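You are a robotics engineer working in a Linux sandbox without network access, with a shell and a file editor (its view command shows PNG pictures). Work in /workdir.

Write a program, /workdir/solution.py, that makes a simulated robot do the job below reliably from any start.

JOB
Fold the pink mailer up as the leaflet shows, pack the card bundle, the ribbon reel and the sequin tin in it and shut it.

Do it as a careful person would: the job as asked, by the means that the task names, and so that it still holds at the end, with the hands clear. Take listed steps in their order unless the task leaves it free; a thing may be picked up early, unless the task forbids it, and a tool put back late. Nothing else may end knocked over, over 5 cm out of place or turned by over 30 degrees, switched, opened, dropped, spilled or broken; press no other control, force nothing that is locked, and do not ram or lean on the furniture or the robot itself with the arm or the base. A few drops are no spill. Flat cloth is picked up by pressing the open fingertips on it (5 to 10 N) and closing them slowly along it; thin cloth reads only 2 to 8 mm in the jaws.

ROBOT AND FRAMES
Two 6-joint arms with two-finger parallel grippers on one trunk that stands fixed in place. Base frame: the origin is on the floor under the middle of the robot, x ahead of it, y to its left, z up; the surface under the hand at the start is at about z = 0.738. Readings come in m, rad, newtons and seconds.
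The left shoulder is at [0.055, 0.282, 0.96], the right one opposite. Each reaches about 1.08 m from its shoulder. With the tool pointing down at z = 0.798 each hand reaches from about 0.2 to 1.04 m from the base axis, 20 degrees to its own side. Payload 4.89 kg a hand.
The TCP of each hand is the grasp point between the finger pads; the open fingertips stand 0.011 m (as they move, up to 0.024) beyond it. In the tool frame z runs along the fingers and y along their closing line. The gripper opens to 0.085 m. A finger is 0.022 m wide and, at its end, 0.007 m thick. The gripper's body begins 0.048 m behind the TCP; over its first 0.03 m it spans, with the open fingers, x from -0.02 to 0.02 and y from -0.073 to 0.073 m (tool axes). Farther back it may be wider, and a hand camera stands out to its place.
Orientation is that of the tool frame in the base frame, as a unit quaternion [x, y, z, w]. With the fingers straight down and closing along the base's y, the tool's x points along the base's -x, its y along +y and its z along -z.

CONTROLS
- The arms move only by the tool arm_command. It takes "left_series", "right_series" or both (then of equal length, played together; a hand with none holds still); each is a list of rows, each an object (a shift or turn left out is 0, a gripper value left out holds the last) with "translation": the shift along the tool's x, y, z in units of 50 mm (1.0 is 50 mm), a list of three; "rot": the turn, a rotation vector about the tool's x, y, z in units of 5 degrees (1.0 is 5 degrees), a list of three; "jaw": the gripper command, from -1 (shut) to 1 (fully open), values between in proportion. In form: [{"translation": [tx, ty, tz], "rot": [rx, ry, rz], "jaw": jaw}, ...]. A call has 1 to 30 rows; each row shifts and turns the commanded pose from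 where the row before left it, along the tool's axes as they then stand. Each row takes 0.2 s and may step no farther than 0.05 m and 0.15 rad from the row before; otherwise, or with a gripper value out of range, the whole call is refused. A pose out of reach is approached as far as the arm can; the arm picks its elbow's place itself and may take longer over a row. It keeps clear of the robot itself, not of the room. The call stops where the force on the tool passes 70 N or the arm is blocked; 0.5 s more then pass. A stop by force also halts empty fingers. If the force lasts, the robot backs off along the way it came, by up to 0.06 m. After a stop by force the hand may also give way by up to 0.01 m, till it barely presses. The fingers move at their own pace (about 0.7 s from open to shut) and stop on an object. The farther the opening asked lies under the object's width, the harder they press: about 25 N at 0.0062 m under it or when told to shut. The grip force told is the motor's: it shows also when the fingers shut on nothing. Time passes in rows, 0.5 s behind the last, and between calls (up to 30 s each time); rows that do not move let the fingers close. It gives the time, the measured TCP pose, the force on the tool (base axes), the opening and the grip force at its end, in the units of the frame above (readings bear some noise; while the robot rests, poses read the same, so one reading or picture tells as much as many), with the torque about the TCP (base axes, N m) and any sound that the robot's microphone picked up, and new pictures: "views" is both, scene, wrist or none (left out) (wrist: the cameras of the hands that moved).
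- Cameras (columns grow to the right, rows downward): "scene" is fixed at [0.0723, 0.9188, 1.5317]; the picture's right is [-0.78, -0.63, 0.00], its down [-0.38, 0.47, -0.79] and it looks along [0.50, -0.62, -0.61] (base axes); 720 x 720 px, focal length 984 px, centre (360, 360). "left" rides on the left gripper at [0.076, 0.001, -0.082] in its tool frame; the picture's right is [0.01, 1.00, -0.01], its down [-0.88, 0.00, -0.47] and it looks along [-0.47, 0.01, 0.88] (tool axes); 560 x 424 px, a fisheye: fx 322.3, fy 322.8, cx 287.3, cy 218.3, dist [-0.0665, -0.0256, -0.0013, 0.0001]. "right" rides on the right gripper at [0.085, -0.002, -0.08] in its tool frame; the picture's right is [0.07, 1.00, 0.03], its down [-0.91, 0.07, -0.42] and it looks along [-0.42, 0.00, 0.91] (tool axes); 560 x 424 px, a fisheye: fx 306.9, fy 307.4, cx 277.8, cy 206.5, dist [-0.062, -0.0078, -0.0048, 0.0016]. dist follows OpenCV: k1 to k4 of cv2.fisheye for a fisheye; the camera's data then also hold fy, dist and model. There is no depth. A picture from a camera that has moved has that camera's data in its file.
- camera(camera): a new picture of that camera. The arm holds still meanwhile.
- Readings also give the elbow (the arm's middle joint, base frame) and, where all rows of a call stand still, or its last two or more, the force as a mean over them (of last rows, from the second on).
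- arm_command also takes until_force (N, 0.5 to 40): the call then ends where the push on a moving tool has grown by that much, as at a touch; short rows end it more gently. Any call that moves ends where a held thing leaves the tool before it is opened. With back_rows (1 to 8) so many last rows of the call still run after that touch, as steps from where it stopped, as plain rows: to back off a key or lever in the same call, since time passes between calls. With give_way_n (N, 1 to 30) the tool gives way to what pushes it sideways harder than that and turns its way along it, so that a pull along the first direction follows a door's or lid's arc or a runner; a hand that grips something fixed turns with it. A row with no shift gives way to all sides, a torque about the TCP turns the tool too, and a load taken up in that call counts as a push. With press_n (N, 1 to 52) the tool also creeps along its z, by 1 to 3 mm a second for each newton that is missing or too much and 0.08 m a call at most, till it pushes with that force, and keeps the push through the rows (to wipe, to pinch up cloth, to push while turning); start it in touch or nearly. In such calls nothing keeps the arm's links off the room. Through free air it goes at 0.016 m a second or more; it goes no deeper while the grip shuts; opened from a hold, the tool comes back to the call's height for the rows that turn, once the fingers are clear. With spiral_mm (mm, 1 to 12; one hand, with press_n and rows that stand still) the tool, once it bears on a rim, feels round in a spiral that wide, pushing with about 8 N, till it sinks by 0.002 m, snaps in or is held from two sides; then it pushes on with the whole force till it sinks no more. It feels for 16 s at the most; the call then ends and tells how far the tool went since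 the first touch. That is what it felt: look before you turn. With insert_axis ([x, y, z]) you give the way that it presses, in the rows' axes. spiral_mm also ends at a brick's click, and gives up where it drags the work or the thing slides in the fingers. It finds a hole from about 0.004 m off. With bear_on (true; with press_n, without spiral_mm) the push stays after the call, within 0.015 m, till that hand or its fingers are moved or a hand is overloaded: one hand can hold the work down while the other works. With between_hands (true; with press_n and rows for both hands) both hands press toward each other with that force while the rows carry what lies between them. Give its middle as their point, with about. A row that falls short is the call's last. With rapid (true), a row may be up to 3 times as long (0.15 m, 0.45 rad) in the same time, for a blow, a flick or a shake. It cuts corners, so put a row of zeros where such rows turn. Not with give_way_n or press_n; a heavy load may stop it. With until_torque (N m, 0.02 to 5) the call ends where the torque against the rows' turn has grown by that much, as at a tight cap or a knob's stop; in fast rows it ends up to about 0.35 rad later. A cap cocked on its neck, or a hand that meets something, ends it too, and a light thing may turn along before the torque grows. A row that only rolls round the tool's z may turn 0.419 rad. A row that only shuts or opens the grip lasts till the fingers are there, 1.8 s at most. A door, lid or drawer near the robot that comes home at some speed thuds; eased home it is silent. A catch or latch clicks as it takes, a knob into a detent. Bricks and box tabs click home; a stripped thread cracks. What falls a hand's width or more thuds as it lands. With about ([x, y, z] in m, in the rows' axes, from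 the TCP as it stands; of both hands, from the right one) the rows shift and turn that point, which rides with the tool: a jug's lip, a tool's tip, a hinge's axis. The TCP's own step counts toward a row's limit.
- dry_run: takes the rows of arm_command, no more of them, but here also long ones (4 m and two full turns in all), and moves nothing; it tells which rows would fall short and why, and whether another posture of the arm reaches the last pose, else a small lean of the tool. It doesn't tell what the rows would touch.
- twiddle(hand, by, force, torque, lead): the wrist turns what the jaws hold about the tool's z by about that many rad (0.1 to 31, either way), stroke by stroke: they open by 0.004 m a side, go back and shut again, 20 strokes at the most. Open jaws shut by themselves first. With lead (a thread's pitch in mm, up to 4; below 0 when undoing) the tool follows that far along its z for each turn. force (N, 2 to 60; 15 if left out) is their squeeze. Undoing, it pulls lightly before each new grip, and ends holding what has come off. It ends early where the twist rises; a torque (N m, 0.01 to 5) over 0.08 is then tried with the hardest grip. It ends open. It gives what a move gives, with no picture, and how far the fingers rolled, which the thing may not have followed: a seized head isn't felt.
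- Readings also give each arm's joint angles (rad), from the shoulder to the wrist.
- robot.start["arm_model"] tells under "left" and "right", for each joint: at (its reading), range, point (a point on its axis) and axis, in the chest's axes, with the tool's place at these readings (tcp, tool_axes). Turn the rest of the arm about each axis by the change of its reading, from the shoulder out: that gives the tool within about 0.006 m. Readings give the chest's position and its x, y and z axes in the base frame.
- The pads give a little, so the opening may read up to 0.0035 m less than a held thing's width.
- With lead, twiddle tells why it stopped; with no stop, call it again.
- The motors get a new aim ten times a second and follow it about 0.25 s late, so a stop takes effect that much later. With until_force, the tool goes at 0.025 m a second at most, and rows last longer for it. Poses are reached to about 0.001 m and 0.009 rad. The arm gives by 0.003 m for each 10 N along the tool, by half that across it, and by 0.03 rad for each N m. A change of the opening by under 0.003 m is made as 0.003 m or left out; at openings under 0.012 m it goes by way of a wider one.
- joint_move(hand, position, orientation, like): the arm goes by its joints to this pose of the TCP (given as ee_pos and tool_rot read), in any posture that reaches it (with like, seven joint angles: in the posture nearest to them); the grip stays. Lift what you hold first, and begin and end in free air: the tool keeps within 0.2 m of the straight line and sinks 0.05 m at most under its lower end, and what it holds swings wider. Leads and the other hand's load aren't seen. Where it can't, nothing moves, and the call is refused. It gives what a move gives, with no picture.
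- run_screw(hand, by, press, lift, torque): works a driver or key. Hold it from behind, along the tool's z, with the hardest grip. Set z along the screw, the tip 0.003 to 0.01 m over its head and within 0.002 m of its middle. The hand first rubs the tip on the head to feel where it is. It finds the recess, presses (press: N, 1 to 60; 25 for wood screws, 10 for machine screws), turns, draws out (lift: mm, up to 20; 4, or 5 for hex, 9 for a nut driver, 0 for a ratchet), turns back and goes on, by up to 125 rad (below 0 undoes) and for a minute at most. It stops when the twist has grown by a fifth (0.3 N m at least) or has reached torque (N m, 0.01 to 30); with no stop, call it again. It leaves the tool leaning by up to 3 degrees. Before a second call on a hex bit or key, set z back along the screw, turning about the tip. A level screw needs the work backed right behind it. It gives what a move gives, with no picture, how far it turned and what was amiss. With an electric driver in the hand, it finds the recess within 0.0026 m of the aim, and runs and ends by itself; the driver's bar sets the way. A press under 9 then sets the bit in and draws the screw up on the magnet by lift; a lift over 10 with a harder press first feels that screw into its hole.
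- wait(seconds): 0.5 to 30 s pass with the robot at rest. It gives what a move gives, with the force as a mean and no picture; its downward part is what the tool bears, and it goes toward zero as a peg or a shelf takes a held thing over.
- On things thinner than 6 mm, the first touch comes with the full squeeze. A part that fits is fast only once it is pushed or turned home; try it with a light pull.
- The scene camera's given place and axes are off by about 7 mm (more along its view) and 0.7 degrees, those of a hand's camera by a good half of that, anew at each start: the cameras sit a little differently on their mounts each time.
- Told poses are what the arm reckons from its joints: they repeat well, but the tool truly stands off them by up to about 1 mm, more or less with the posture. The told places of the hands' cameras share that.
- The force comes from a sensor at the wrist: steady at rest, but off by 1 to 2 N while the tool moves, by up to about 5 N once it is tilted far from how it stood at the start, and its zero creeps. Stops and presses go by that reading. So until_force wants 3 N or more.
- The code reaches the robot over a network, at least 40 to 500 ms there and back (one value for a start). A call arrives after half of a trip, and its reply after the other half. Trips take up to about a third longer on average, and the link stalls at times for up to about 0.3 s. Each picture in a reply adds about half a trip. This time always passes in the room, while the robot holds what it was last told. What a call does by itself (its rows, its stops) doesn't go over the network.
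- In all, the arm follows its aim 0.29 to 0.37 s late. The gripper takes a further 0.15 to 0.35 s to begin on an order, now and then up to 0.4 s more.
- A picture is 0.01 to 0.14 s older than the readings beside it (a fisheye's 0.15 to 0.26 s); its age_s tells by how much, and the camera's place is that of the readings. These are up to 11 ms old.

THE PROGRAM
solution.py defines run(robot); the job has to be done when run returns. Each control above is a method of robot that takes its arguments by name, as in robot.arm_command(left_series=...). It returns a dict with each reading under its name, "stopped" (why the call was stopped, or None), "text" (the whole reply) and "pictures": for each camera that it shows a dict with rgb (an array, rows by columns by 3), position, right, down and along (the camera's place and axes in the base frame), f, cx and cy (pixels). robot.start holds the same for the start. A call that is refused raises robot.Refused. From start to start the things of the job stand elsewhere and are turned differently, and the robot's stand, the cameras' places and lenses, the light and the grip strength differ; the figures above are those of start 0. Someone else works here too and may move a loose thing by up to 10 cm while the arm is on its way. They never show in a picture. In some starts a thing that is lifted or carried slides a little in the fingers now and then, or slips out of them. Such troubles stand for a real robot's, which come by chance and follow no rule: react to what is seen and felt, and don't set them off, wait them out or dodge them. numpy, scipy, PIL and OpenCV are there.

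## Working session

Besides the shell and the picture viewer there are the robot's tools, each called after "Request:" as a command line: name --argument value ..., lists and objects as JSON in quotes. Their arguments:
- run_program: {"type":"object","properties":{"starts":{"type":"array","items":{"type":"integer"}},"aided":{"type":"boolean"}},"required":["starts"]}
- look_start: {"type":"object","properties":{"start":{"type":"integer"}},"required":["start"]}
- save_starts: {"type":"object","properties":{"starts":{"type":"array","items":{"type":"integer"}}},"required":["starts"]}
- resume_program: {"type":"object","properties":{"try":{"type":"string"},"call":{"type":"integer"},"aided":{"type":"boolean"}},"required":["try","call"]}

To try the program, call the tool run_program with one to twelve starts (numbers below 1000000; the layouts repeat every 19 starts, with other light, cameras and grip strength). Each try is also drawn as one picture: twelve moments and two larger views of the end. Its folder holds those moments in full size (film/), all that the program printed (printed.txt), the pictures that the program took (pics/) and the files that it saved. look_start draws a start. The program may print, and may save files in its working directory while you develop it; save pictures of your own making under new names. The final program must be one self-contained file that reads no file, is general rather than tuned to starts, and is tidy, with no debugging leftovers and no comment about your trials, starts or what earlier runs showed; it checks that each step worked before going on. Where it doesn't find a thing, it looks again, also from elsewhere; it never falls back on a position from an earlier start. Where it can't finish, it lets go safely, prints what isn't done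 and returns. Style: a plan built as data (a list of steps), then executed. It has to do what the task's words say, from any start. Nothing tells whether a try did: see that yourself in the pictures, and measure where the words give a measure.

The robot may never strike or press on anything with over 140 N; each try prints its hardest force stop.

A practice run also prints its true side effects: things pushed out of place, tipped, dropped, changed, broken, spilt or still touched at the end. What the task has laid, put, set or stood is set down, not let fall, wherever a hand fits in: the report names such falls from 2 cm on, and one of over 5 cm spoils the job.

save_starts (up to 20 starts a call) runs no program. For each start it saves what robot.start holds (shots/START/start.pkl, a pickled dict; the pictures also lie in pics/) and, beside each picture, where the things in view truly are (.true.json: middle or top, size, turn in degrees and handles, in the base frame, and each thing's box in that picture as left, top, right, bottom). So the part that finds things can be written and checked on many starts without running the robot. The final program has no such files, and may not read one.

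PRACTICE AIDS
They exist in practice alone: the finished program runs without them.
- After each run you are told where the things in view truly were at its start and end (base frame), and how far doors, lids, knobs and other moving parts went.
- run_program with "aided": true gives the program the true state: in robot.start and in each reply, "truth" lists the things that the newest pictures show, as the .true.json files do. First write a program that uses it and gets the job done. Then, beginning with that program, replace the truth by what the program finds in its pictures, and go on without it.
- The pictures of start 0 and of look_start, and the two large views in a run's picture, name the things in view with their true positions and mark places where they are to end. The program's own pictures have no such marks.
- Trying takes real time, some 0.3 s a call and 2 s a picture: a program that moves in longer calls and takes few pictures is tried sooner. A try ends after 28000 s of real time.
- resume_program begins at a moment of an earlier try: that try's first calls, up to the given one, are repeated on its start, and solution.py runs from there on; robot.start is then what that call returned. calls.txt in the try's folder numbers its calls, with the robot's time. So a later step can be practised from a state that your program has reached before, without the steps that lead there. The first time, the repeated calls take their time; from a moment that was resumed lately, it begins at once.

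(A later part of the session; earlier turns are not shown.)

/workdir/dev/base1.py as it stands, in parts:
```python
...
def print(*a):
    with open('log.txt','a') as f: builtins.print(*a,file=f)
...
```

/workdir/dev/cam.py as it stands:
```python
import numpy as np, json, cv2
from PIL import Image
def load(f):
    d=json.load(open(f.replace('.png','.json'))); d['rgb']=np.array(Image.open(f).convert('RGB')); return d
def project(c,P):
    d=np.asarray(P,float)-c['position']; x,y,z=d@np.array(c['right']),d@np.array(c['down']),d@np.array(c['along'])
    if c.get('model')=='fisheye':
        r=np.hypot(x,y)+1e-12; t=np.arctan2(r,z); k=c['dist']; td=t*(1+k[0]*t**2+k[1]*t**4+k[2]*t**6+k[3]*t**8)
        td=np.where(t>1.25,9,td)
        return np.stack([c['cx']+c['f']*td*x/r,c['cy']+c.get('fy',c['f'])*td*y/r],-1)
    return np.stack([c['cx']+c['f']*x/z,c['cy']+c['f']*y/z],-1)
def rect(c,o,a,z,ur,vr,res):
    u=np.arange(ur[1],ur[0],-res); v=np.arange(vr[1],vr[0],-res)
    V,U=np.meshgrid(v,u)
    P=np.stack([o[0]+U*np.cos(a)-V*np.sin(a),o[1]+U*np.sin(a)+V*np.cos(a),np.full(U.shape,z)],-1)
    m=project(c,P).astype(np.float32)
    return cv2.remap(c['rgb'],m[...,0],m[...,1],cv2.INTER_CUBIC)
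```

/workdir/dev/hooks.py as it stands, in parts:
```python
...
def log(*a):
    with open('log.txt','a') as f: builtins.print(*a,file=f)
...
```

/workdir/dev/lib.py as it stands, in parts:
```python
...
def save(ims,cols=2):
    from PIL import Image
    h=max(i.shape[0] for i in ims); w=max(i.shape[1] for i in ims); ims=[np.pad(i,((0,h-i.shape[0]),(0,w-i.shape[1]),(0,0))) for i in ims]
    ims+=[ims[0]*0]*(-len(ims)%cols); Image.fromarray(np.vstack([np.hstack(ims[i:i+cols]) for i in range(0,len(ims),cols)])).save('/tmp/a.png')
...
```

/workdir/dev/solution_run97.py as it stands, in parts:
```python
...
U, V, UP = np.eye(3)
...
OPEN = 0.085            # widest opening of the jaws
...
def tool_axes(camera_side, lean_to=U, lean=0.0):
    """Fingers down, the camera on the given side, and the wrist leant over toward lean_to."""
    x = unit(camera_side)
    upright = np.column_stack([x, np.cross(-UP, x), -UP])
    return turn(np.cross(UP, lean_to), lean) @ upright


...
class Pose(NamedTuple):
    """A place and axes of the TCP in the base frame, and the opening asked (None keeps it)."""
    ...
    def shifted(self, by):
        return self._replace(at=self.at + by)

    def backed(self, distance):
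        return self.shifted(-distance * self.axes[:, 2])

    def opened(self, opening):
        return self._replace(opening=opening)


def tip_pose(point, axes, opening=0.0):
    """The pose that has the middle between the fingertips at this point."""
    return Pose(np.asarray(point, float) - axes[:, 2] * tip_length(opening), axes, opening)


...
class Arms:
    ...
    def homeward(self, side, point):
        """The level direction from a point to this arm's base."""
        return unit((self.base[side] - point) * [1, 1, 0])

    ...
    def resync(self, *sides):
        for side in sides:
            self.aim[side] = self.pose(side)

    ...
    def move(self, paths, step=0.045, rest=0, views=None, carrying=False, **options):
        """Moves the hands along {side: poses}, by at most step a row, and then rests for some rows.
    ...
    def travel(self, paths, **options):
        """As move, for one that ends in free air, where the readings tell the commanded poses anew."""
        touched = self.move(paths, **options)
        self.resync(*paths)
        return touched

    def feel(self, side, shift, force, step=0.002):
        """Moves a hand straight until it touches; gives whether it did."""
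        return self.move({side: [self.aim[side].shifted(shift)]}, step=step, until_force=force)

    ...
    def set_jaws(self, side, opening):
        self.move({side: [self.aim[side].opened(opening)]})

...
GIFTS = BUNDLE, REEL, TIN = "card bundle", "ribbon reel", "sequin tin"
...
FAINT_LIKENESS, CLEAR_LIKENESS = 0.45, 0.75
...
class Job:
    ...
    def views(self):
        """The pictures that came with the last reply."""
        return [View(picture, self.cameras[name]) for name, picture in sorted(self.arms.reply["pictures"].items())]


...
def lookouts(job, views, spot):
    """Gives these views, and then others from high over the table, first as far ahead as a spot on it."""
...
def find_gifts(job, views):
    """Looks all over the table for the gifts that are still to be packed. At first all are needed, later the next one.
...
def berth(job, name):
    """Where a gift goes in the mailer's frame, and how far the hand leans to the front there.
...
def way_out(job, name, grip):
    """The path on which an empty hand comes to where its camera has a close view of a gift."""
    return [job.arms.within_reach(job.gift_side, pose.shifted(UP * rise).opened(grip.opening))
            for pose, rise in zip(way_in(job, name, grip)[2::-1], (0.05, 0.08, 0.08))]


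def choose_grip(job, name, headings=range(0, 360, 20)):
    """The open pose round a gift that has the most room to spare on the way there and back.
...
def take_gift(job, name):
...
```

View /tmp/a.png

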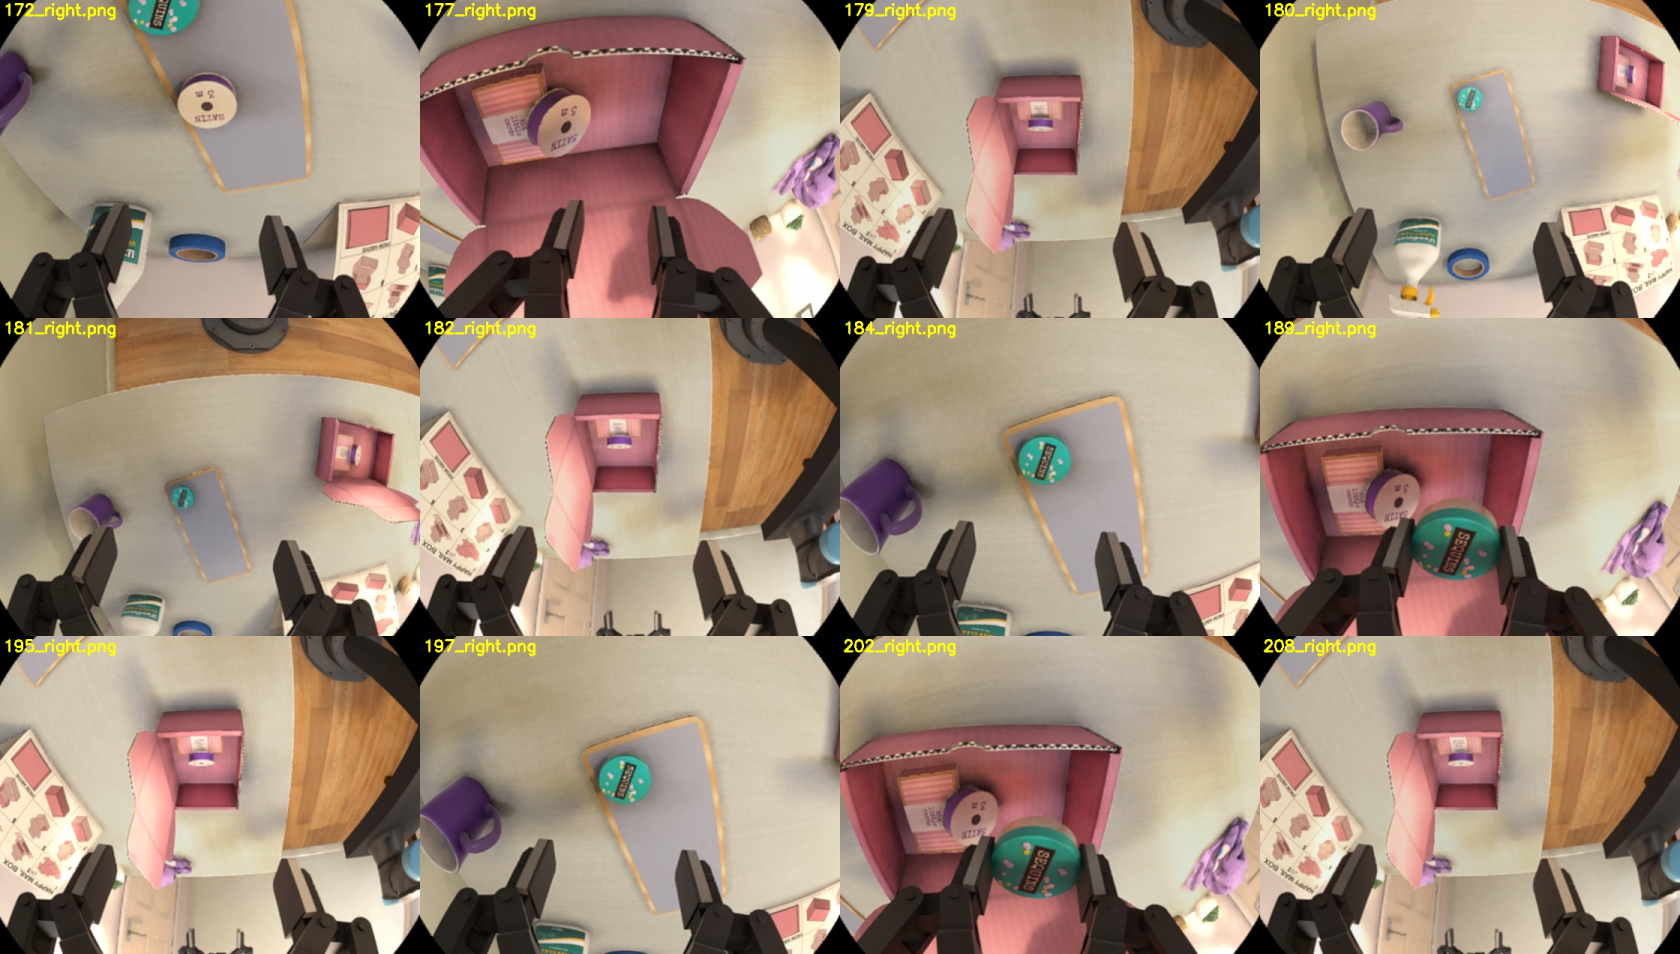

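```bash
cd /workdir
cp solution.py dev/solution_run97.py; cat dev/build.py dev/hooks.py; ls runs/092_start248 | tr '\n' ' '; grep -n "" runs/092_start248/printed.txt | cut -c1-110 | tail -22
```

```text
#!/usr/bin/env python3
"""build.py final | build.py 'steps' [run call]"""
import sys,glob,os
os.chdir('/workdir')
src=''.join(open(f).read() for f in sorted(glob.glob('src/*.py')))
if sys.argv[1]!='final':
    state,n0=None,0
    if len(sys.argv)>2:
        n0=int(sys.argv[3]); state=open(glob.glob(f'runs/{sys.argv[2]}*/**/state_{n0}.txt',recursive=True)[0]).read()
    src+=f"\nATTEMPTS={os.environ.get('N','ATTEMPTS')}"+open('dev/hooks.py').read()+(open('dev/extra.py').read() if os.path.exists('dev/extra.py') else '')+f"\ndef run(robot):\n    return dev_run(robot,[{sys.argv[1]}],{state!r},{n0})\n"
compile(src,'solution.py','exec'); open('solution.py','w').write(src)


# ===== development hooks =====
import builtins, time as _time, pickle as _pickle, base64 as _b64, traceback as _tb, sys as _sys
def log(*a):
    with open('log.txt','a') as f: builtins.print(*a,file=f)
class Spy:
    def __init__(s,robot,n0):
        s.r=robot; s.start=robot.start; s.Refused=robot.Refused; s.n=n0; s.T={}; s.job=None; s.old={}; s.note(robot.start); s.verbose=True; s.step=''
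    def note(s,r):
        new={t['name'].replace('pink mailer','').strip():t for t in r.get('truth',[])}
        s.T.update(new)
        if s.job and s.job.mailer:
            for w,sg in (('back',1),('front',-1)):
                ax=[s.job.mailer.axes.T@new[k]['axis'] for k in ('left '+w+' ear','right '+w+' ear') if k in new]
                if w+' wall' not in new and ax and w+' wall' in s.T:
                    a=sum(x*np.sign(x[2]+1e-9) for x in ax); s.T[w+' wall']=dict(s.T[w+' wall'],now=float(np.degrees(np.arctan2(a[2],sg*a[0])))%180 if a[2]>.05 else 0)
    def joints(s,every=False):
        ab={'front wall':'F','back wall':'B','lid':'lid','tuck flap':'tuck'}
        for sd in ('left','right'):
            for k,v in (('front ear','fe'),('back ear','be'),('outer wall','o'),('wall top','t'),('inner wall','i'),('lid wing','w')): ab[sd+' '+k]=sd[0].upper()+v
        out=[]
        for k,v in ab.items():
            if k in s.T and (abs(s.T[k]['now']-s.old.get(k,0))>=1.5 or every and abs(s.T[k]['now'])>1): out.append(f"{v}={s.T[k]['now']:.0f}"); s.old[k]=s.T[k]['now']
        if '' in s.T and s.job and s.job.mailer:
            m=s.T['']; M=s.job.mailer; d=M.local(m['centre'])*1000; st=np.array([*d,wrapped(m['yaw']+90-M.yaw),m['tilt']])
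            if every or np.abs(st-s.old.get('',0)).max()>1.3: out.append(f"|box({d[0]:.0f},{d[1]:.0f},{d[2]:.0f}) y{st[3]:.0f} t{m['tilt']}"); s.old['']=st
        return ' '.join(out)
    def __getattr__(s,name):
        f=getattr(s.r,name)
        def call(**k):
            r=f(**k); s.n+=1; s.note(r)
            if r.get('pictures'):
                with open('seen.txt','a') as g: builtins.print(_b64.b64encode(_pickle.dumps(dict(n=s.n,step=s.step,model=freeze(s.job.mailer),T=s.T,fresh=[t['name'] for t in r.get('truth',[])],open={h:r.get(h+'_opening') for h in HAND.values()}))).decode(),file=g)
            fr=_sys._getframe(1)
            while 'self' in fr.f_locals: fr=fr.f_back
            o=f"{s.n} {fr.f_code.co_name[:12]}:{fr.f_lineno-fr.f_code.co_firstlineno} "
            for sd,h in HAND.items():
                if (h+'_series' in k or name=='wait') and s.job and s.job.mailer:
                    A=s.job.mailer.axes; F=A.T@r[h+'_ft_force']; e=A.T@(r[h+'_ee_pos']-s.job.arms.aim[sd].at)*1000
                    o+=f"{h[0]}"+(f" F({F[0]:.0f},{F[1]:.0f},{F[2]:.0f})" if np.abs(F).max()>1.8 else '')+(f" e({e[0]:.0f},{e[1]:.0f},{e[2]:.0f})" if np.abs(e).max()>1.5 else '')+(f" o{r[h+'_opening']*1000:.1f}" if r[h+'_opening']>0.0002 else '')+"; "
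                elif s.job and s.job.mailer and name!='camera' and np.abs(r[h+'_ft_force']).max()>6:
                    A=s.job.mailer.axes; F=A.T@r[h+'_ft_force']; d=A.T@np.subtract(r[h+'_ee_pos'],s.job.arms.reply[h+'_ee_pos'])*1000
                    if np.abs(F-s.old.get(h,0)).max()>2.5 or np.abs(d).max()>1: o+=f"[{h[0]} F({F[0]:.0f},{F[1]:.0f},{F[2]:.0f})"+(f" d({d[0]:.0f},{d[1]:.0f},{d[2]:.0f})" if np.abs(d).max()>1 else '')+"] "; s.old[h]=F
            extra=[l for l in r['text'].split('\n') if l and not l.startswith(('time','left_','right_','chest','left joints','right joints')) and 'picture' not in l and 'camera' not in l]
            extra=['touch' if 'as much as was asked' in e else 'LEFT-TOOL' if 'left the tool' in e else e[:130] for e in extra]
            if s.verbose or [e for e in extra if e!='touch']: log(o+s.joints(),*extra)
            return r
        return call
def snap(job,*cams):
    for c in cams or ('scene',): job.arms.robot.camera(camera=c)
NAMES={FRONT:'front wall',BACK:'back wall',LID:'lid',TUCK:'tuck flap',**{(k,sd):h+' '+n for sd,h in HAND.items() for k,n in (('front ear','front ear'),('back ear','back ear'),('outer','outer wall'),('rim','wall top'),('inner','inner wall'),('wing','lid wing'))}}
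def watch(spy):
    G=globals(); _measure,_fit,_has_moved,_fit_gift,_let_go,_attempt=measure,fit_mailer,has_moved,fit_gift,let_go,attempt; last={}
    def w_fit(*a,**k):
        r=_fit(*a,**k); last['n']=r[1]
        if k.get('survey') and '' in spy.T: log('  survey',r[1],np.round(1000*np.subtract([r[0].length,r[0].width],spy.T['']['size'][:2]),1))
        return r
    def w_measure(m,views,worked=()):
        f=_measure(m,views,worked); T=spy.T
        log('  seen',last['n'],*([f"{NAMES[p]}={f.folds[p]:.0f}/{T.get(NAMES[p],{}).get('now',np.nan):.0f}" for p in f.folds if p in worked or NAMES[p] in T and abs(T[NAMES[p]]['now']-f.folds[p])>6 and f.springy(p)] if f else ['NONE']))
        return f
    def w_moved(m,views):
        for k in GIFTS:
            p=spy.job.arms.pose(spy.job.gift_side)
            if k in spy.step: log('  inhand',np.round(1000*(spy.T[k]['centre']-p.at)@p.axes),spy.T[k].get('tilt'))
        f=settle(m,views); d=np.linalg.norm(f.origin-m.origin); q=overlap(m,views)/max(1,overlap(f,views))
        if q<.9: log(f'  moved? {d*1000:.0f}mm {q:.2f}')
        return _has_moved(m,views) if d>.008 else False
    def w_gift(g,*a):
        f=_fit_gift(g,*a); t=spy.T.get(g.name)
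        log('  gift',g.name,f and t and np.round(1000*np.array([*(f.top-t['centre'])[:2],f.width-t['size'][1]]),1)); return f
    def w_let_go(job):
        log('TROUBLE',repr(_sys.exc_info()[1]),spy.joints(True),gift_log(job)); snap(job,'scene','left','right'); _let_go(job)
    def w_attempt(job,step):
        spy.step=step.act.__name__+str(step.args); log('==',step.act.__name__,*step.args,f"t={job.arms.reply['time']:.0f} call={spy.n}",spy.joints(True),gift_log(job))
        try: _attempt(job,step)
        except Failed as e: log('FAILED',spy.step,f'call={spy.n}',str(e)[:100]); raise
        finally: save_state(job)
    G.update(measure=w_measure,fit_mailer=w_fit,has_moved=w_moved,fit_gift=w_gift,let_go=w_let_go,attempt=w_attempt)
def gift_log(job):
    T=job.arms.robot.T
    return ' '.join(f"{k[:4]}{np.round(job.mailer.local(T[k]['centre'])*1000).astype(int).tolist()}t{T[k].get('tilt')}" for k in (BUNDLE,REEL,TIN) if k in T and job.mailer and abs(job.mailer.local(T[k]['centre'])[1])<.15)
def P(a,b=None): return PLAN[a:b]
def dev_run(robot,steps,state=None,n0=0,verbose=True):
    spy=Spy(robot,n0); spy.verbose=verbose; job=Job(Arms(spy),{} if state else {k:Camera(p) for k,p in robot.start['pictures'].items()}); spy.job=job; t0=_time.time(); watch(spy)
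    if state:
        d=_pickle.loads(_b64.b64decode(state)); job.arms.aim={k:Pose(*v) for k,v in d.pop('aim').items()}
        spy.T={**d.pop('T'),**spy.T}
        for k,v in d.items(): setattr(job,k,thaw(v))
    ok=False
    try: ok=all(carry_out(job,step if isinstance(step,Step) else Step('x',step[0],step[1:])) for step in steps)
    except Exception: log('FAILED CRASH',_tb.format_exc())
    log('== end','DONE' if ok else 'GAVE UP',f"t={job.arms.reply['time']:.0f} real={_time.time()-t0:.0f} call={spy.n}",spy.joints(True),gift_log(job))
    return job
def save_state(job):
    spy=job.arms.robot; d={k:freeze(v) for k,v in vars(job).items() if k!='arms'}; d['T']=spy.T
    d['aim']={k:tuple(v) for k,v in job.arms.aim.items()}
    open(f'state_{spy.n}.txt','w').write(_b64.b64encode(_pickle.dumps(d)).decode())
def freeze(v):
    if isinstance(v,(Mailer,Gift,Camera)): return ('@',type(v).__name__,{k:freeze(x) for k,x in vars(v).items()})
    if isinstance(v,dict): return {k:freeze(x) for k,x in v.items()}
    if isinstance(v,list): return [freeze(x) for x in v]
    return v
def thaw(v):
    if isinstance(v,tuple) and len(v)==3 and isinstance(v[0],str) and v[0]=='@':
        o=object.__new__(globals()[v[1]]); vars(o).update({k:thaw(x) for k,x in v[2].items()}); return o
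    if isinstance(v,dict): return {k:thaw(x) for k,x in v.items()}
    if isinstance(v,list): return [thaw(x) for x in v]
    return v
calls.txt film film.png log.txt pics printed.txt seen.txt solution.py state_10.txt state_101.txt state_127.txt state_146.txt state_147.txt state_160.txt state_173.txt state_185.txt state_193.txt state_201.txt state_213.txt state_227.txt state_27.txt state_28.txt state_41.txt state_56.txt state_71.txt state_81.txt state_9.txt state_91.txt 1:Could not raise the left side wall: the outer panel stands at only 1 degrees
```

```bash
cd /workdir && sed -n 20,345p src/a_core.py
```

```text
HAND = {LEFT: "left", RIGHT: "right"}

OPEN = 0.085            # widest opening of the jaws
PAD_HALF = 0.011        # half the width of a finger
PAD_THICK = 0.007       # thickness of a fingertip
HEEL = 0.032            # how far a finger's linkage stands out behind its pad
CAMERA = (0.08, 0, -0.08)    # about where a hand's camera sits in its tool frame
TRUNK = 0.25            # the robot's trunk and shoulders end within this distance ahead
TABLE = 0.738           # about how high the table is
TRAY = 0.006            # thickness of the gifts' tray
BOARD = 0.0025          # thickness of the card
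NOTCH = 0.011           # radius of the thumb notch in the front wall
RIM = 0.0066            # width of the strip on top of a double side wall


class Failed(Exception):
    """A step did not come out as it should."""


# ---------------------------------------------------------------- geometry

def unit(vector):
    vector = np.asarray(vector, float)
    return vector / np.linalg.norm(vector)


def turn(axis, degrees):
    return Rotation.from_rotvec(unit(axis) * np.radians(degrees)).as_matrix()


def heading(vector):
    return float(np.degrees(np.arctan2(vector[1], vector[0])))


def toward(degrees):
    return turn(UP, degrees) @ U


def wrapped(degrees, period=360.0):
    return (degrees + period / 2) % period - period / 2


def tool_axes(camera_side, lean_to=U, lean=0.0):
    """Fingers down, the camera on the given side, and the wrist leant over toward lean_to."""
    x = unit(camera_side)
    upright = np.column_stack([x, np.cross(-UP, x), -UP])
    return turn(np.cross(UP, lean_to), lean) @ upright


def tilt_and_heading(axes):
    """The rotation vector that leans upright fingers to these axes, and the heading of the camera before that."""
    tilt = Rotation.align_vectors([axes[:, 2]], [-UP])[0]
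    return tilt.as_rotvec(), heading(tilt.inv().apply(axes[:, 0]))


def tip_length(opening):
    """How far the fingertips stand beyond the TCP at this opening."""
    return np.sqrt(0.0575 ** 2 - (opening / 2 - 0.0056) ** 2) - 0.0331


class Pose(NamedTuple):
    """A place and axes of the TCP in the base frame, and the opening asked (None keeps it)."""
    at: np.ndarray
    axes: np.ndarray
    opening: Optional[float] = None

    def shifted(self, by):
        return self._replace(at=self.at + by)

    def backed(self, distance):
        return self.shifted(-distance * self.axes[:, 2])

    def opened(self, opening):
        return self._replace(opening=opening)


def tip_pose(point, axes, opening=0.0):
    """The pose that has the middle between the fingertips at this point."""
    return Pose(np.asarray(point, float) - axes[:, 2] * tip_length(opening), axes, opening)


# -------------------------------------------------------------------- arms

class Arms:
    """Plays paths of poses as rows of arm_command, and keeps track of the commanded poses."""

    WRIST, LINK, OFFSET = 0.242, 0.100, 0.133    # TCP to wrist, wrist link, sideways offset
    BONE = 0.41                                  # length of the upper arm and of the forearm
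    FOLDED, STRETCHED = 0.19, 0.805              # usable distances from shoulder to forearm's end
    CORE = 0.025                                 # an obstacle this near to the middle of a link is surely hit
    GIVE = 0.0004                                # how far the fingertips give sideways for each newton

    def __init__(self, robot):
        self.robot = robot
        self.reply = robot.start
        self.clicks = 0
        self.obstacles = np.zeros((0, 3))    # points on the tall things that stand near the work
        self.aim = {side: self.pose(side) for side in HAND}
        chest = np.array(robot.start["chest position"])
        self.base = {side: chest + robot.start["arm_model"][name]["point"][0] for side, name in HAND.items()}

    def pose(self, side):
        name = HAND[side]
        return Pose(np.array(self.reply[name + "_ee_pos"]),
                    Rotation.from_quat(self.reply[name + "_tool_rot"]).as_matrix())

    def force(self, side):
        return np.array(self.reply[HAND[side] + "_ft_force"])

    def opening(self, side):
        return self.reply[HAND[side] + "_opening"]

    def gripping(self, side):
        return self.opening(side) > 0.0005 and self.reply[HAND[side] + "_finger_force"] > 5

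    def tip(self, side):
        pose = self.pose(side)
        return pose.at + pose.axes[:, 2] * tip_length(self.opening(side))

    def homeward(self, side, point):
        """The level direction from a point to this arm's base."""
        return unit((self.base[side] - point) * [1, 1, 0])

    def posture(self, side, pose):
        """Where the wrist's middle and the forearm's end are with the hand at this pose, and how far it is rolled."""
        wrist = pose.at - self.WRIST * pose.axes[:, 2]
        out = wrist - self.base[side]
        swing = np.degrees(np.arcsin(min(1.0, self.OFFSET / np.hypot(*out[:2]))))
        across = toward(heading(out) + side * swing + 90)
        link = -unit(np.cross(pose.axes[:, 2], across))
        return wrist, wrist + side * self.OFFSET * across + self.LINK * link, heading(link @ pose.axes)

    def slack(self, side, poses):
        """How much reach is to spare at the worst of these poses; below 0 it is out of reach."""
        spare = []
        for pose in poses:
            wrist, forearm, roll = self.posture(side, pose)
            span = np.linalg.norm(forearm - self.base[side])
            spare += [self.STRETCHED - span, span - self.FOLDED, (170 - abs(roll)) * 0.003,
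                      np.hypot(*(wrist - self.base[side])[:2]) - self.FOLDED]
        return min(spare)

    def easiest(self, side, choices):
        """The first of these lists of poses that is well within reach and clear, or else the one that comes nearest."""
        return max(choices, key=lambda poses: min(self.slack(side, poses), 0.02) + min(self.clearance(side, poses), 0.02) / 2)

    def within_reach(self, side, pose):
        """A pose in free air, shifted toward the arm's base or away from it as far as it takes to reach it."""
        home = self.homeward(side, pose.at)
        shifted = (pose.shifted(home * nearer) for nearer in sorted(np.arange(-0.06, 0.15, 0.005), key=abs))
        return next((each for each in shifted if self.slack(side, [each]) >= 0), pose)

    def links(self, side, pose):
        """Points along the middle of the wrist and the forearm."""
        wrist, forearm, _ = self.posture(side, pose)
        half = (forearm - self.base[side]) / 2
        rise = unit(np.cross(np.cross(half, UP), half)) * np.sqrt(max(0.0, self.BONE ** 2 - half @ half))
        return np.vstack([np.linspace(wrist, forearm, 4), np.linspace(forearm, forearm - half + rise, 7)])

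    def bulk(self, side, pose):
        """The middles and radii of balls that cover the hand and the forearm."""
        arm, finger = self.links(side, pose), (pose.opening or 0.0) / 2
        hand = np.array([(0, 0, -0.1, 0.043), (0, 0, -0.16, 0.043), (*CAMERA, 0.03), (-0.045, 0, -0.12, 0.02)] + [
            (0, way * y, z, radius) for way in (-1, 1)
            for y, z, radius in ((finger + 0.003, 0.008, 0.012), (finger + 0.016, -0.035, 0.02), (0.047, -0.07, 0.02))])
        return np.vstack([pose.at + hand[:, :3] @ pose.axes.T, arm]), np.append(hand[:, 3], np.full(len(arm), 0.055))

    def swept(self, side, poses):
        """As bulk, for all of these poses."""
        return map(np.concatenate, zip(*(self.bulk(side, pose) for pose in poses)))

    def clearance(self, side, poses):
        """How far an arm stays from the obstacles at these poses."""
        balls, radii = self.swept(side, poses)
        return (cdist(self.obstacles, balls) - radii).min(initial=np.inf)

    def gap(self, poses):
        """How far apart the two arms are at {side: pose}."""
        (left, left_radii), (right, right_radii) = (self.bulk(side, poses[side]) for side in HAND)
        return (np.linalg.norm(left[:, None] - right, axis=2) - left_radii[:, None] - right_radii).min()

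    def resync(self, *sides):
        for side in sides:
            self.aim[side] = self.pose(side)

    def _leg(self, side, start, goal):
        """The place, tilt and heading at the start, and their change, with the wrist rolling the way that it can."""
        first, last = (np.hstack([pose.at, *tilt_and_heading(pose.axes)]) for pose in (start, goal))
        change, roll = last - first, self.posture(side, goal)[2] - self.posture(side, start)[2]
        change[6] = roll + wrapped(change[6] - roll)
        return first, change

    def steps(self, paths, step):
        """Cuts paths into one pose a row. The hands reach the poses of the same number together."""
        steps = {side: [self.aim[side]] for side in paths}
        for index in range(max(map(len, paths.values()))):
            goals = {side: path[min(index, len(path) - 1)] for side, path in paths.items()}
            legs = {side: self._leg(side, steps[side][-1], goal) for side, goal in goals.items()}
            count = 1 + int(max(max(np.linalg.norm(change[:3]) / step,
                                    (np.linalg.norm(change[3:6]) + np.radians(abs(change[6]))) / 0.148)
                                for _, change in legs.values()))
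            for side, (first, change) in legs.items():
                for state in np.linspace(first, first + change, count + 1)[1:]:
                    axes = Rotation.from_rotvec(state[3:6]).as_matrix() @ tool_axes(toward(state[6]))
                    steps[side].append(Pose(state[:3], axes, goals[side].opening))
        return {side: poses[1:] for side, poses in steps.items()}

    def _row(self, side, goal):
        at, axes, _ = self.aim[side]
        row = {"translation": (axes.T @ (goal.at - at) / 0.05).tolist(),
               "rot": (Rotation.from_matrix(axes.T @ goal.axes).as_rotvec(degrees=True) / 5).tolist()}
        if goal.opening is not None:
            row["jaw"] = float(np.clip(2 * goal.opening / OPEN - 1, -1, 1))
        self.aim[side] = goal.opened(None)
        return row

    def _take(self, reply):
        self.reply = reply
        self.clicks += reply["text"].count("click")

    def move(self, paths, step=0.045, rest=0, views=None, carrying=False, **options):
        """Moves the hands along {side: poses}, by at most step a row, and then rests for some rows.

        Gives True if until_force ended the move.
        """
        steps = {side: poses + (poses or [self.aim[side]])[-1:] * rest
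                 for side, poses in self.steps(paths, step).items()}
        links = np.vstack([self.links(side, pose) for side, poses in steps.items() for pose in poses])
        if (cdist(self.obstacles, links) < self.CORE).any():
            raise Failed("something stands in the arm's way")
        total = max(map(len, steps.values()))
        for first in range(0, total, 30):
            series = {HAND[side] + "_series": [self._row(side, pose) for pose in poses[first:first + 30]]
                      for side, poses in steps.items()}
            if views and first + 30 >= total:
                series["views"] = views
            try:
                self._take(self.robot.arm_command(**series, **options))
            except self.robot.Refused as refusal:
                self.resync(*HAND)
                raise Failed(str(refusal)) from refusal
            stopped = self.reply["stopped"] or ("out of reach" in self.reply["text"] and "a pose was out of reach")
            if not stopped:
                continue
            self.resync(*HAND)
            if "until_force" in options and "as much as was asked" in stopped:
                return True
            if carrying or "left the tool" not in stopped:
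                raise Failed(stopped)
            # Card that only lay against both fingers has come off them: go on.
            done = first + int(re.search(r"row (\d+)", stopped + " row 1").group(1)) - 1
            remaining = {side: poses[min(done, total - 1):] for side, poses in steps.items()}
            return self.move(remaining, step * 1.01, 0, views, **options)
        return False

    def travel(self, paths, **options):
        """As move, for one that ends in free air, where the readings tell the commanded poses anew."""
        touched = self.move(paths, **options)
        self.resync(*paths)
        return touched

    def feel(self, side, shift, force, step=0.002):
        """Moves a hand straight until it touches; gives whether it did."""
        return self.move({side: [self.aim[side].shifted(shift)]}, step=step, until_force=force)

    def press(self, side, way, force, path, step, **options):
        """Plays a path while the hand keeps up a push in the given direction."""
        self.move({side: path}, step=step, press_n=force, insert_axis=(self.aim[side].axes.T @ way).tolist(), **options)

    def bear_down(self, side, force):
        """Presses a hand straight down from just over the work, and leaves it pressing.

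        Shut fingers are eased sideways till they bear straight. Open ones are not, as rubbing makes them curl.
        """
        idle, over, path = self.force(side), self.pose(side), []
        for _ in range(4):
            self.press(side, -UP, force, path, 0.002, rest=4, bear_on=True)
            self.resync(side)
            if over.at[2] - self.pose(side).at[2] > 0.018:
                self.travel({side: [over]}, step=0.01)
                raise Failed("the holding hand sank too far")
            felt = self.force(side) - idle
            sideways = felt * [1, 1, 0] * (self.opening(side) < 0.01)
            if felt[2] > 0.7 * force and np.linalg.norm(sideways) < 0.1 * force:
                return
            path = [self.aim[side].shifted(sideways * self.GIVE)]
        if felt[2] < 0.7 * force:
            raise Failed("the holding hand found nothing to press on")

    def set_jaws(self, side, opening):
        self.move({side: [self.aim[side].opened(opening)]})

    def wait(self, seconds):
        self._take(self.robot.wait(seconds=seconds))
```

```bash
cd /workdir && for n in 248 250 252 253; do echo $n $(grep "== pack" runs/092_start$n/log.txt | cut -c1-45); done; cat > dev/extra.py <<'E'

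def flip(job,name):
    G=globals(); _berth=berth
    G['berth']=lambda j,n:(_berth(j,n)[0],30)
    arms,side=job.arms,job.gift_side
    try:
        find_gifts(job,job.views()); take_gift(job,name)
    finally: G['berth']=_berth
    k=GIFTS.index(name)
    spot=np.array([0.50+0.05*(k==1),min(job.mailer.origin[1]-0.27,-0.1)-0.09*k,job.mailer.origin[2]+0.052-0.012*(k>0)])
    home=arms.homeward(side,spot)
    up=Pose(spot+UP*0.12,tool_axes(home)); flat=Pose(spot+UP*0.12,tool_axes(home,-home,88))
    arms.move({side:[arms.aim[side].shifted(UP*0.12),up,flat]},carrying=True)
    arms.feel(side,-UP*0.11,6,step=0.005)
    arms.set_jaws(side,OPEN)
    arms.travel({side:[arms.aim[side].backed(0.04),flat.backed(0.04),up]},rest=2,views='both')
    job.packed.add(name); job.gifts[name].top=spot
    log('FLIP',name,{k:v for k,v in arms.robot.T[name].items() if k in('centre','tilt')})
def gaze(job):
    job.packed.clear()
    for v in lookouts(job,job.views(),(0.52,0,job.mailer.origin[2])): pass
    arms,side=job.arms,job.gift_side
    for name in GIFTS:
        t=arms.robot.T[name]; job.gifts[name].top=np.array(t['centre'])+UP*0.009
        if name==BUNDLE: job.gifts[name].yaw=t['yaw']
    for name in GIFTS:
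        arms.travel({side:way_out(job,name,choose_grip(job,name))[-1:]},rest=2,views='wrist')
E
python3 dev/build.py '(flip,BUNDLE),(flip,REEL),(flip,TIN),(gaze,)' 092_start248 173
```

```text
248 == pack card bundle t=477 call=147 F=89 B=89 == pack ribbon reel t=520 call=160 F=89 B=90 == pack sequin tin t=564 call=173 F=89 B=90 l
250 == pack card bundle t=484 call=146 F=90 B=90 == pack ribbon reel t=522 call=158 F=90 B=90 == pack sequin tin t=564 call=171 F=90 B=90 l
252 == pack card bundle t=500 call=146 F=89 B=89 == pack ribbon reel t=541 call=158 F=89 B=89 == pack sequin tin t=580 call=170 F=89 B=89 l
253 == pack card bundle t=502 call=153 F=89 B=89 == pack ribbon reel t=542 call=166 F=89 B=89 == pack sequin tin t=577 call=178 F=89 B=89 L
```

```bash
cd /workdir && N=1 python3 dev/build.py '(flip,BUNDLE),(flip,REEL),(flip,TIN),(gaze,)' 092_start248 147
```

```text
(no output)
```

Request:
resume_program --try "092_start248" --call 147 --aided true

```text
start 248: the program ran to its end; ended at 516 s after 13 calls; force stops 0; side effects: hm cards was dropped, not set down; card bundle was let fall 19 cm into its place; picture: runs/098_start248/film.png
truly, at the start (base frame, m): pink mailer middle [0.638, 0.174, 0.732], turned -88.0 degrees; card bundle middle [0.943, -0.098, 0.745], turned 109.0 degrees; pink mailer inside top [0.642, 0.175, 0.734], turned -88.0 degrees; ribbon reel middle [0.853, -0.16, 0.745], turned -77.0 degrees; sequin tin middle [0.769, -0.195, 0.746], turned -14.0 degrees; pink mailer left front ear middle [0.54, 0.289, 0.732], turned to -0.0 degrees (shut 90.0, open 0.0); pink mailer right inner wall middle [0.645, -0.019, 0.732], turned to 0.0 degrees (shut 90.0, open 0.0); pink mailer left outer wall middle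 [0.633, 0.299, 0.732], turned to 0.0 degrees (shut 90.0, open 0.0); pink mailer left wall top middle [0.631, 0.334, 0.732], turned to 0.0 degrees (shut 90.0, open 0.0); pink mailer left inner wall middle [0.63, 0.368, 0.732], turned to 0.0 degrees (shut 90.0, open 0.0); pink mailer front wall middle [0.544, 0.171, 0.732], turned to 0.0 degrees (shut 90.0, open 0.0); pink mailer right wall top middle [0.644, 0.015, 0.732], turned to 0.0 degrees (shut 90.0, open 0.0); pink mailer left back ear middle [0.726, 0.296, 0.732], turned to 0.0 degrees (shut 90.0, open 0.0); mug middle [0.82, -0.369, 0.777], turned 90.0 degrees; pink mailer right front ear middle [0.549, 0.053, 0.732], turned to -0.0 degrees (shut 90.0, open 0.0); pink mailer right outer wall middle [0.643, 0.05, 0.732], turned to 0.0 degrees (shut 90.0, open 0.0)
truly, at the end (base frame, m): pink mailer middle [0.642, 0.178, 0.732], turned -88.0 degrees; card bundle middle [0.533, -0.011, 0.739], turned -85.0 degrees; pink mailer inside top [0.646, 0.178, 0.734], turned -88.0 degrees; ribbon reel middle [0.853, -0.16, 0.745], turned -77.0 degrees; sequin tin middle [0.769, -0.195, 0.746], turned -14.0 degrees; pink mailer left lid wing middle [0.703, 0.285, 0.857], turned to -0.8 degrees (shut 90.0, open 0.0); pink mailer right lid wing middle [0.709, 0.075, 0.857], turned to -0.6 degrees (shut 90.0, open 0.0); pink mailer tuck flap middle [0.706, 0.18, 0.946], turned to -0.0 degrees (shut 90.0, open 0.0); pink mailer left wall top middle [0.639, 0.268, 0.795], turned to 94.1 degrees (shut 90.0, open 0.0); pink mailer right wall top middle [0.645, 0.088, 0.795], turned to 91.9 degrees (shut 90.0, open 0.0); pink mailer lid middle [0.706, 0.18, 0.857], turned to -0.2 degrees (shut 90.0, open 0.0); pink mailer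 left outer wall middle [0.639, 0.272, 0.764], turned to 89.6 degrees (shut 90.0, open 0.0); pink mailer right outer wall middle [0.645, 0.084, 0.764], turned to 89.6 degrees (shut 90.0, open 0.0); pink mailer left inner wall middle [0.639, 0.264, 0.764], turned to 85.2 degrees (shut 90.0, open 0.0); pink mailer right inner wall middle [0.645, 0.092, 0.764], turned to 87.5 degrees (shut 90.0, open 0.0); pink mailer front wall middle [0.579, 0.176, 0.763], turned to 89.3 degrees (shut 90.0, open 0.0)
truly, parts that move: pink mailer left front ear turns from 90 (shut) to 0 (open) degrees: -0 at the start, -0 to 154.2 on the way, 89.5 at the end; pink mailer right inner wall turns from 90 (shut) to 0 (open) degrees: 0 at the start, 0 to 101.1 on the way, 87.5 at the end; pink mailer left outer wall turns from 90 (shut) to 0 (open) degrees: 0 at the start, 0 to 94.2 on the way, 89.6 at the end; pink mailer left wall top turns from 90 (shut) to 0 (open) degrees: 0 at the start, -0.3 to 99.4 on the way, 94.1 at the end; pink mailer left inner wall turns from 90 (shut) to 0 (open) degrees: 0 at the start, -0.2 to 103.1 on the way, 85.2 at the end; pink mailer front wall turns from 90 (shut) to 0 (open) degrees: 0 at the start, 0 to 131.3 on the way, 89.3 at the end; pink mailer right wall top turns from 90 (shut) to 0 (open) degrees: 0 at the start, 0 to 99.3 on the way, 91.9 at the end; pink mailer left back ear turns from 90 (shut) to 0 (open) degrees: 0 at the start, -1.7 to 157.5 on the way, 89.6 at the end
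Could not x: stopped in row 27 (right hand): the arm was blocked (hand on something outside); the commanded pose is now the measured one
```

```bash
cd /workdir && cut -c1-170 runs/098_start248/log.txt; cat > /tmp/t.py <<'E'
import sys; sys.path.insert(0,'/workdir/dev')
from lib import *
fs=sorted(glob.glob('/workdir/runs/098_start248/pics/*_scene.png')); print(fs)
save([cv2.resize(cam.load(f)['rgb'],None,fx=.7,fy=.7,interpolation=cv2.INTER_AREA) for f in fs[-2:]],2)
E
python3 /tmp/t.py
```

```text
== flip card bundle t=477 call=147 F=89 B=89 lid=-1 Lfe=90 Lbe=90 Lo=90 Lt=94 Li=85 Rfe=90 Rbe=90 Ro=90 Rt=92 Ri=88 |box(0,-0,1) y0 t0 
148 sight_gift:5 r e(-1,0,-2) o74.9; 
149 sight_gift:5 r F(-2,1,2) e(-1,0,-2) o74.9; 
  gift card bundle [-0.7 -2.4  2.2]
150 take_gift:3 r F(-2,1,3) o74.9; 
151 take_gift:4 r F(-1,0,4) e(0,-1,31) o72.3;  touch
152 take_gift:7 r F(-2,1,2) o72.3; 
153 take_gift:8 r F(-2,1,3) o52.5; 
154 flip:11 r F(-0,3,5) e(4,-4,20) o52.5;  the right wrist leant on something, up to 80 N hardest press of base, trunk or arm so far: 79 N stops so far: 1 stopped in row 
TROUBLE Failed('stopped in row 27 (right hand): the arm was blocked (hand on something outside); the commanded pose is now the measured one') F=89 B=89 Lfe=90 Lbe=90 Lo=9
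155 snap:1  taken
156 snap:1  taken
157 snap:1  taken
158 let_go:7 r F(-0,4,5) e(3,-4,137) o52.5;  the right wrist leant on something, up to 81 N hardest press of base, trunk or arm so far: 80 N stops so far: 2 stopped in ro
159 let_go:10 l o85.3; r F(-1,4,5) o52.5;  hardest press of base, trunk or arm so far: 80 N stops so far: 2
160 withdraw:7 l o85.3; r o85.3;  heard: thud hardest press of base, trunk or arm so far: 80 N stops so far: 2
  seen 561
FAILED flip('card bundle',) call=160 stopped in row 27 (right hand): the arm was blocked (hand on something outside); the commanded pose 
== end GAVE UP t=515 real=56 call=160 F=89 B=89 Lfe=90 Lbe=90 Lo=90 Lt=94 Li=85 Rfe=90 Rbe=90 Ro=90 Rt=92 Ri=88 |box(-0,0,1) y0 t0 
['/workdir/runs/098_start248/pics/187_scene.png', '/workdir/runs/098_start248/pics/196_scene.png', '/workdir/runs/098_start248/pics/201_scene.png']
```

View /tmp/a.png

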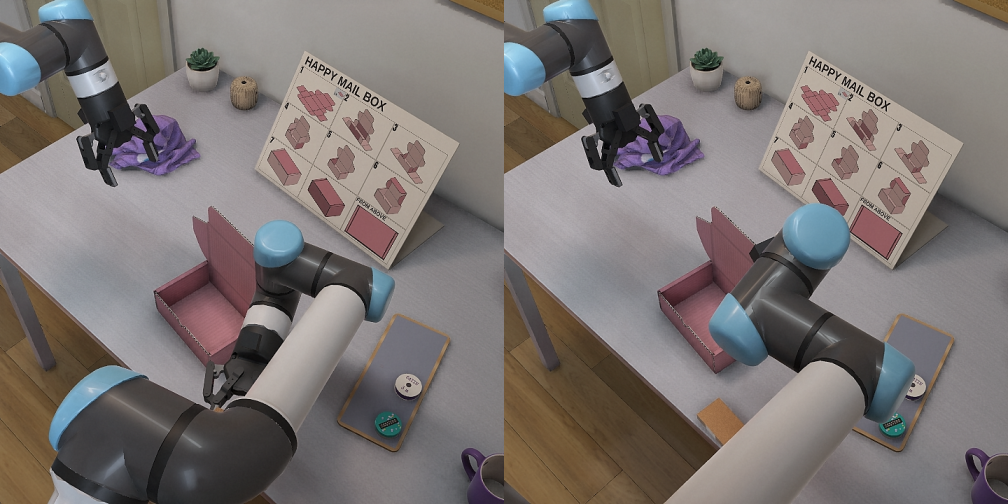

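```bash
cd /workdir && cat > dev/extra.py <<'E'

def flip(job,name):
    arms,side=job.arms,job.gift_side
    find_gifts(job,job.views()); take_gift(job,name)
    k=GIFTS.index(name); z=job.mailer.origin[2]
    spot=np.array([0.62,min(job.mailer.origin[1]-0.27,-0.1)-0.09*k,z+0.008])
    home=arms.homeward(side,spot)
    put=tip_pose(spot+UP*0.03,tool_axes(home,home,berth(job,name)[1]),0.05)
    arms.move({side:[arms.aim[side].shifted(UP*0.06),put.opened(None).shifted(UP*0.03),put.opened(None)]},carrying=True)
    arms.feel(side,-UP*0.05,5,step=0.005); arms.set_jaws(side,0.075); arms.resync(side)
    g=tip_pose(spot+UP*0.006+home*0.008,tool_axes(home,-home,58),0.05)
    arms.travel({side:[arms.aim[side].shifted(UP*0.02),g.shifted(UP*0.02).opened(None),g.opened(None)]})
    arms.set_jaws(side,0)
    over=Pose(spot+UP*0.085,tool_axes(home,home,62))
    arms.move({side:[arms.aim[side].shifted(UP*0.08),over]},carrying=True)
    arms.feel(side,-UP*0.03,5,step=0.005)
    arms.set_jaws(side,OPEN)
    arms.travel({side:[over.shifted(UP*0.05),Pose(spot+UP*0.15,tool_axes(home))]},rest=2,views='both')
    job.packed.add(name); job.gifts[name].top=spot
    log('FLIP',name,{k:v for k,v in arms.robot.T[name].items() if k in('centre','tilt')})
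def gaze(job):
    job.packed.clear()
    for v in lookouts(job,job.views(),(0.62,0,job.mailer.origin[2])): pass
    arms,side=job.arms,job.gift_side
    for name in GIFTS:
        t=arms.robot.T[name]; job.gifts[name].top=np.array(t['centre'])+UP*0.009
        if name==BUNDLE: job.gifts[name].yaw=t['yaw']
    for name in GIFTS:
        arms.travel({side:way_out(job,name,choose_grip(job,name))[-1:]},rest=2,views='wrist')
E
N=1 python3 dev/build.py '(flip,BUNDLE),(flip,REEL),(flip,TIN),(gaze,)' 092_start248 147
```

```text
(no output)
```

Request:
resume_program --try "092_start248" --call 147 --aided true

```text
start 248: the program ran to its end; ended at 665 s after 56 calls; force stops 0; side effects: hm ribbon was dropped, not set down; hm sequins was dropped, not set down; card bundle was let fall 3 cm into its place; ribbon reel was let fall 5 cm into its place; sequin tin was let fall 5 cm into its place; picture: runs/099_start248/film.png
truly, at the start (base frame, m): pink mailer middle [0.638, 0.174, 0.732], turned -88.0 degrees; card bundle middle [0.943, -0.098, 0.745], turned 109.0 degrees; pink mailer inside top [0.642, 0.175, 0.734], turned -88.0 degrees; ribbon reel middle [0.853, -0.16, 0.745], turned -77.0 degrees; sequin tin middle [0.769, -0.195, 0.746], turned -14.0 degrees; pink mailer left front ear middle [0.54, 0.289, 0.732], turned to -0.0 degrees (shut 90.0, open 0.0); pink mailer right inner wall middle [0.645, -0.019, 0.732], turned to 0.0 degrees (shut 90.0, open 0.0); pink mailer left outer wall middle [0.633, 0.299, 0.732], turned to 0.0 degrees (shut 90.0, open 0.0); pink mailer left wall top middle [0.631, 0.334, 0.732], turned to 0.0 degrees (shut 90.0, open 0.0); pink mailer left inner wall middle [0.63, 0.368, 0.732],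 turned to 0.0 degrees (shut 90.0, open 0.0); pink mailer front wall middle [0.544, 0.171, 0.732], turned to 0.0 degrees (shut 90.0, open 0.0); pink mailer right wall top middle [0.644, 0.015, 0.732], turned to 0.0 degrees (shut 90.0, open 0.0); pink mailer left back ear middle [0.726, 0.296, 0.732], turned to 0.0 degrees (shut 90.0, open 0.0); mug middle [0.82, -0.369, 0.777], turned 90.0 degrees; pink mailer right front ear middle [0.549, 0.053, 0.732], turned to -0.0 degrees (shut 90.0, open 0.0); pink mailer right outer wall middle [0.643, 0.05, 0.732], turned to 0.0 degrees (shut 90.0, open 0.0)
truly, at the end (base frame, m): 
truly, parts that move: pink mailer left front ear turns from 90 (shut) to 0 (open) degrees: -0 at the start, -0 to -0 on the way, -0 at the end; pink mailer right inner wall turns from 90 (shut) to 0 (open) degrees: 0 at the start, 0 to 87.5 on the way, 87.5 at the end; pink mailer left outer wall turns from 90 (shut) to 0 (open) degrees: 0 at the start, 0 to 89.6 on the way, 89.6 at the end; pink mailer left wall top turns from 90 (shut) to 0 (open) degrees: 0 at the start, 0 to 94.1 on the way, 94.1 at the end; pink mailer left inner wall turns from 90 (shut) to 0 (open) degrees: 0 at the start, 0 to 85.2 on the way, 85.2 at the end; pink mailer front wall turns from 90 (shut) to 0 (open) degrees: 0 at the start, 0 to 89.2 on the way, 89.2 at the end; pink mailer right wall top turns from 90 (shut) to 0 (open) degrees: 0 at the start, 0 to 91.9 on the way, 91.9 at the end; pink mailer left back ear turns from 90 (shut) to 0 (open) degrees: 0 at the start, 0 to 89.6 on the way, 89.6 at the end
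```

```bash
cd /workdir && grep -E "FLIP|FAILED|== end" runs/099_start248/log.txt | cut -c1-170; cat > /tmp/t.py <<'E'
import sys; sys.path.insert(0,'/workdir/dev')
from lib import *
fs=sorted(glob.glob('/workdir/runs/099_start248/pics/*_right.png')); print([f[-13:] for f in fs])
save([cam.load(f)['rgb'] for f in (fs[-8],*fs[-4:-1])],2)
E
python3 /tmp/t.py
```

```text
FLIP card bundle {'centre': [0.611, -0.105, 0.739], 'tilt': 180}
FLIP ribbon reel {'centre': [0.639, -0.183, 0.793], 'tilt': 120}
FLIP sequin tin {'centre': [0.769, -0.195, 0.746], 'tilt': 0}
== end DONE t=665 real=238 call=203 F=89 B=90 lid=-1 Lfe=90 Lbe=90 Lo=90 Lt=94 Li=85 Rfe=90 Rbe=90 Ro=90 Rt=92 Ri=88 |box(0,-0,1) y0 t0 
['188_right.png', '190_right.png', '204_right.png', '205_right.png', '206_right.png', '207_right.png', '221_right.png', '222_right.png', '223_right.png', '224_right.png', '238_right.png', '239_right.png', '240_right.png', '241_right.png', '242_right.png', '243_right.png', '244_right.png', '245_right.png', '246_right.png', '247_right.png']
```

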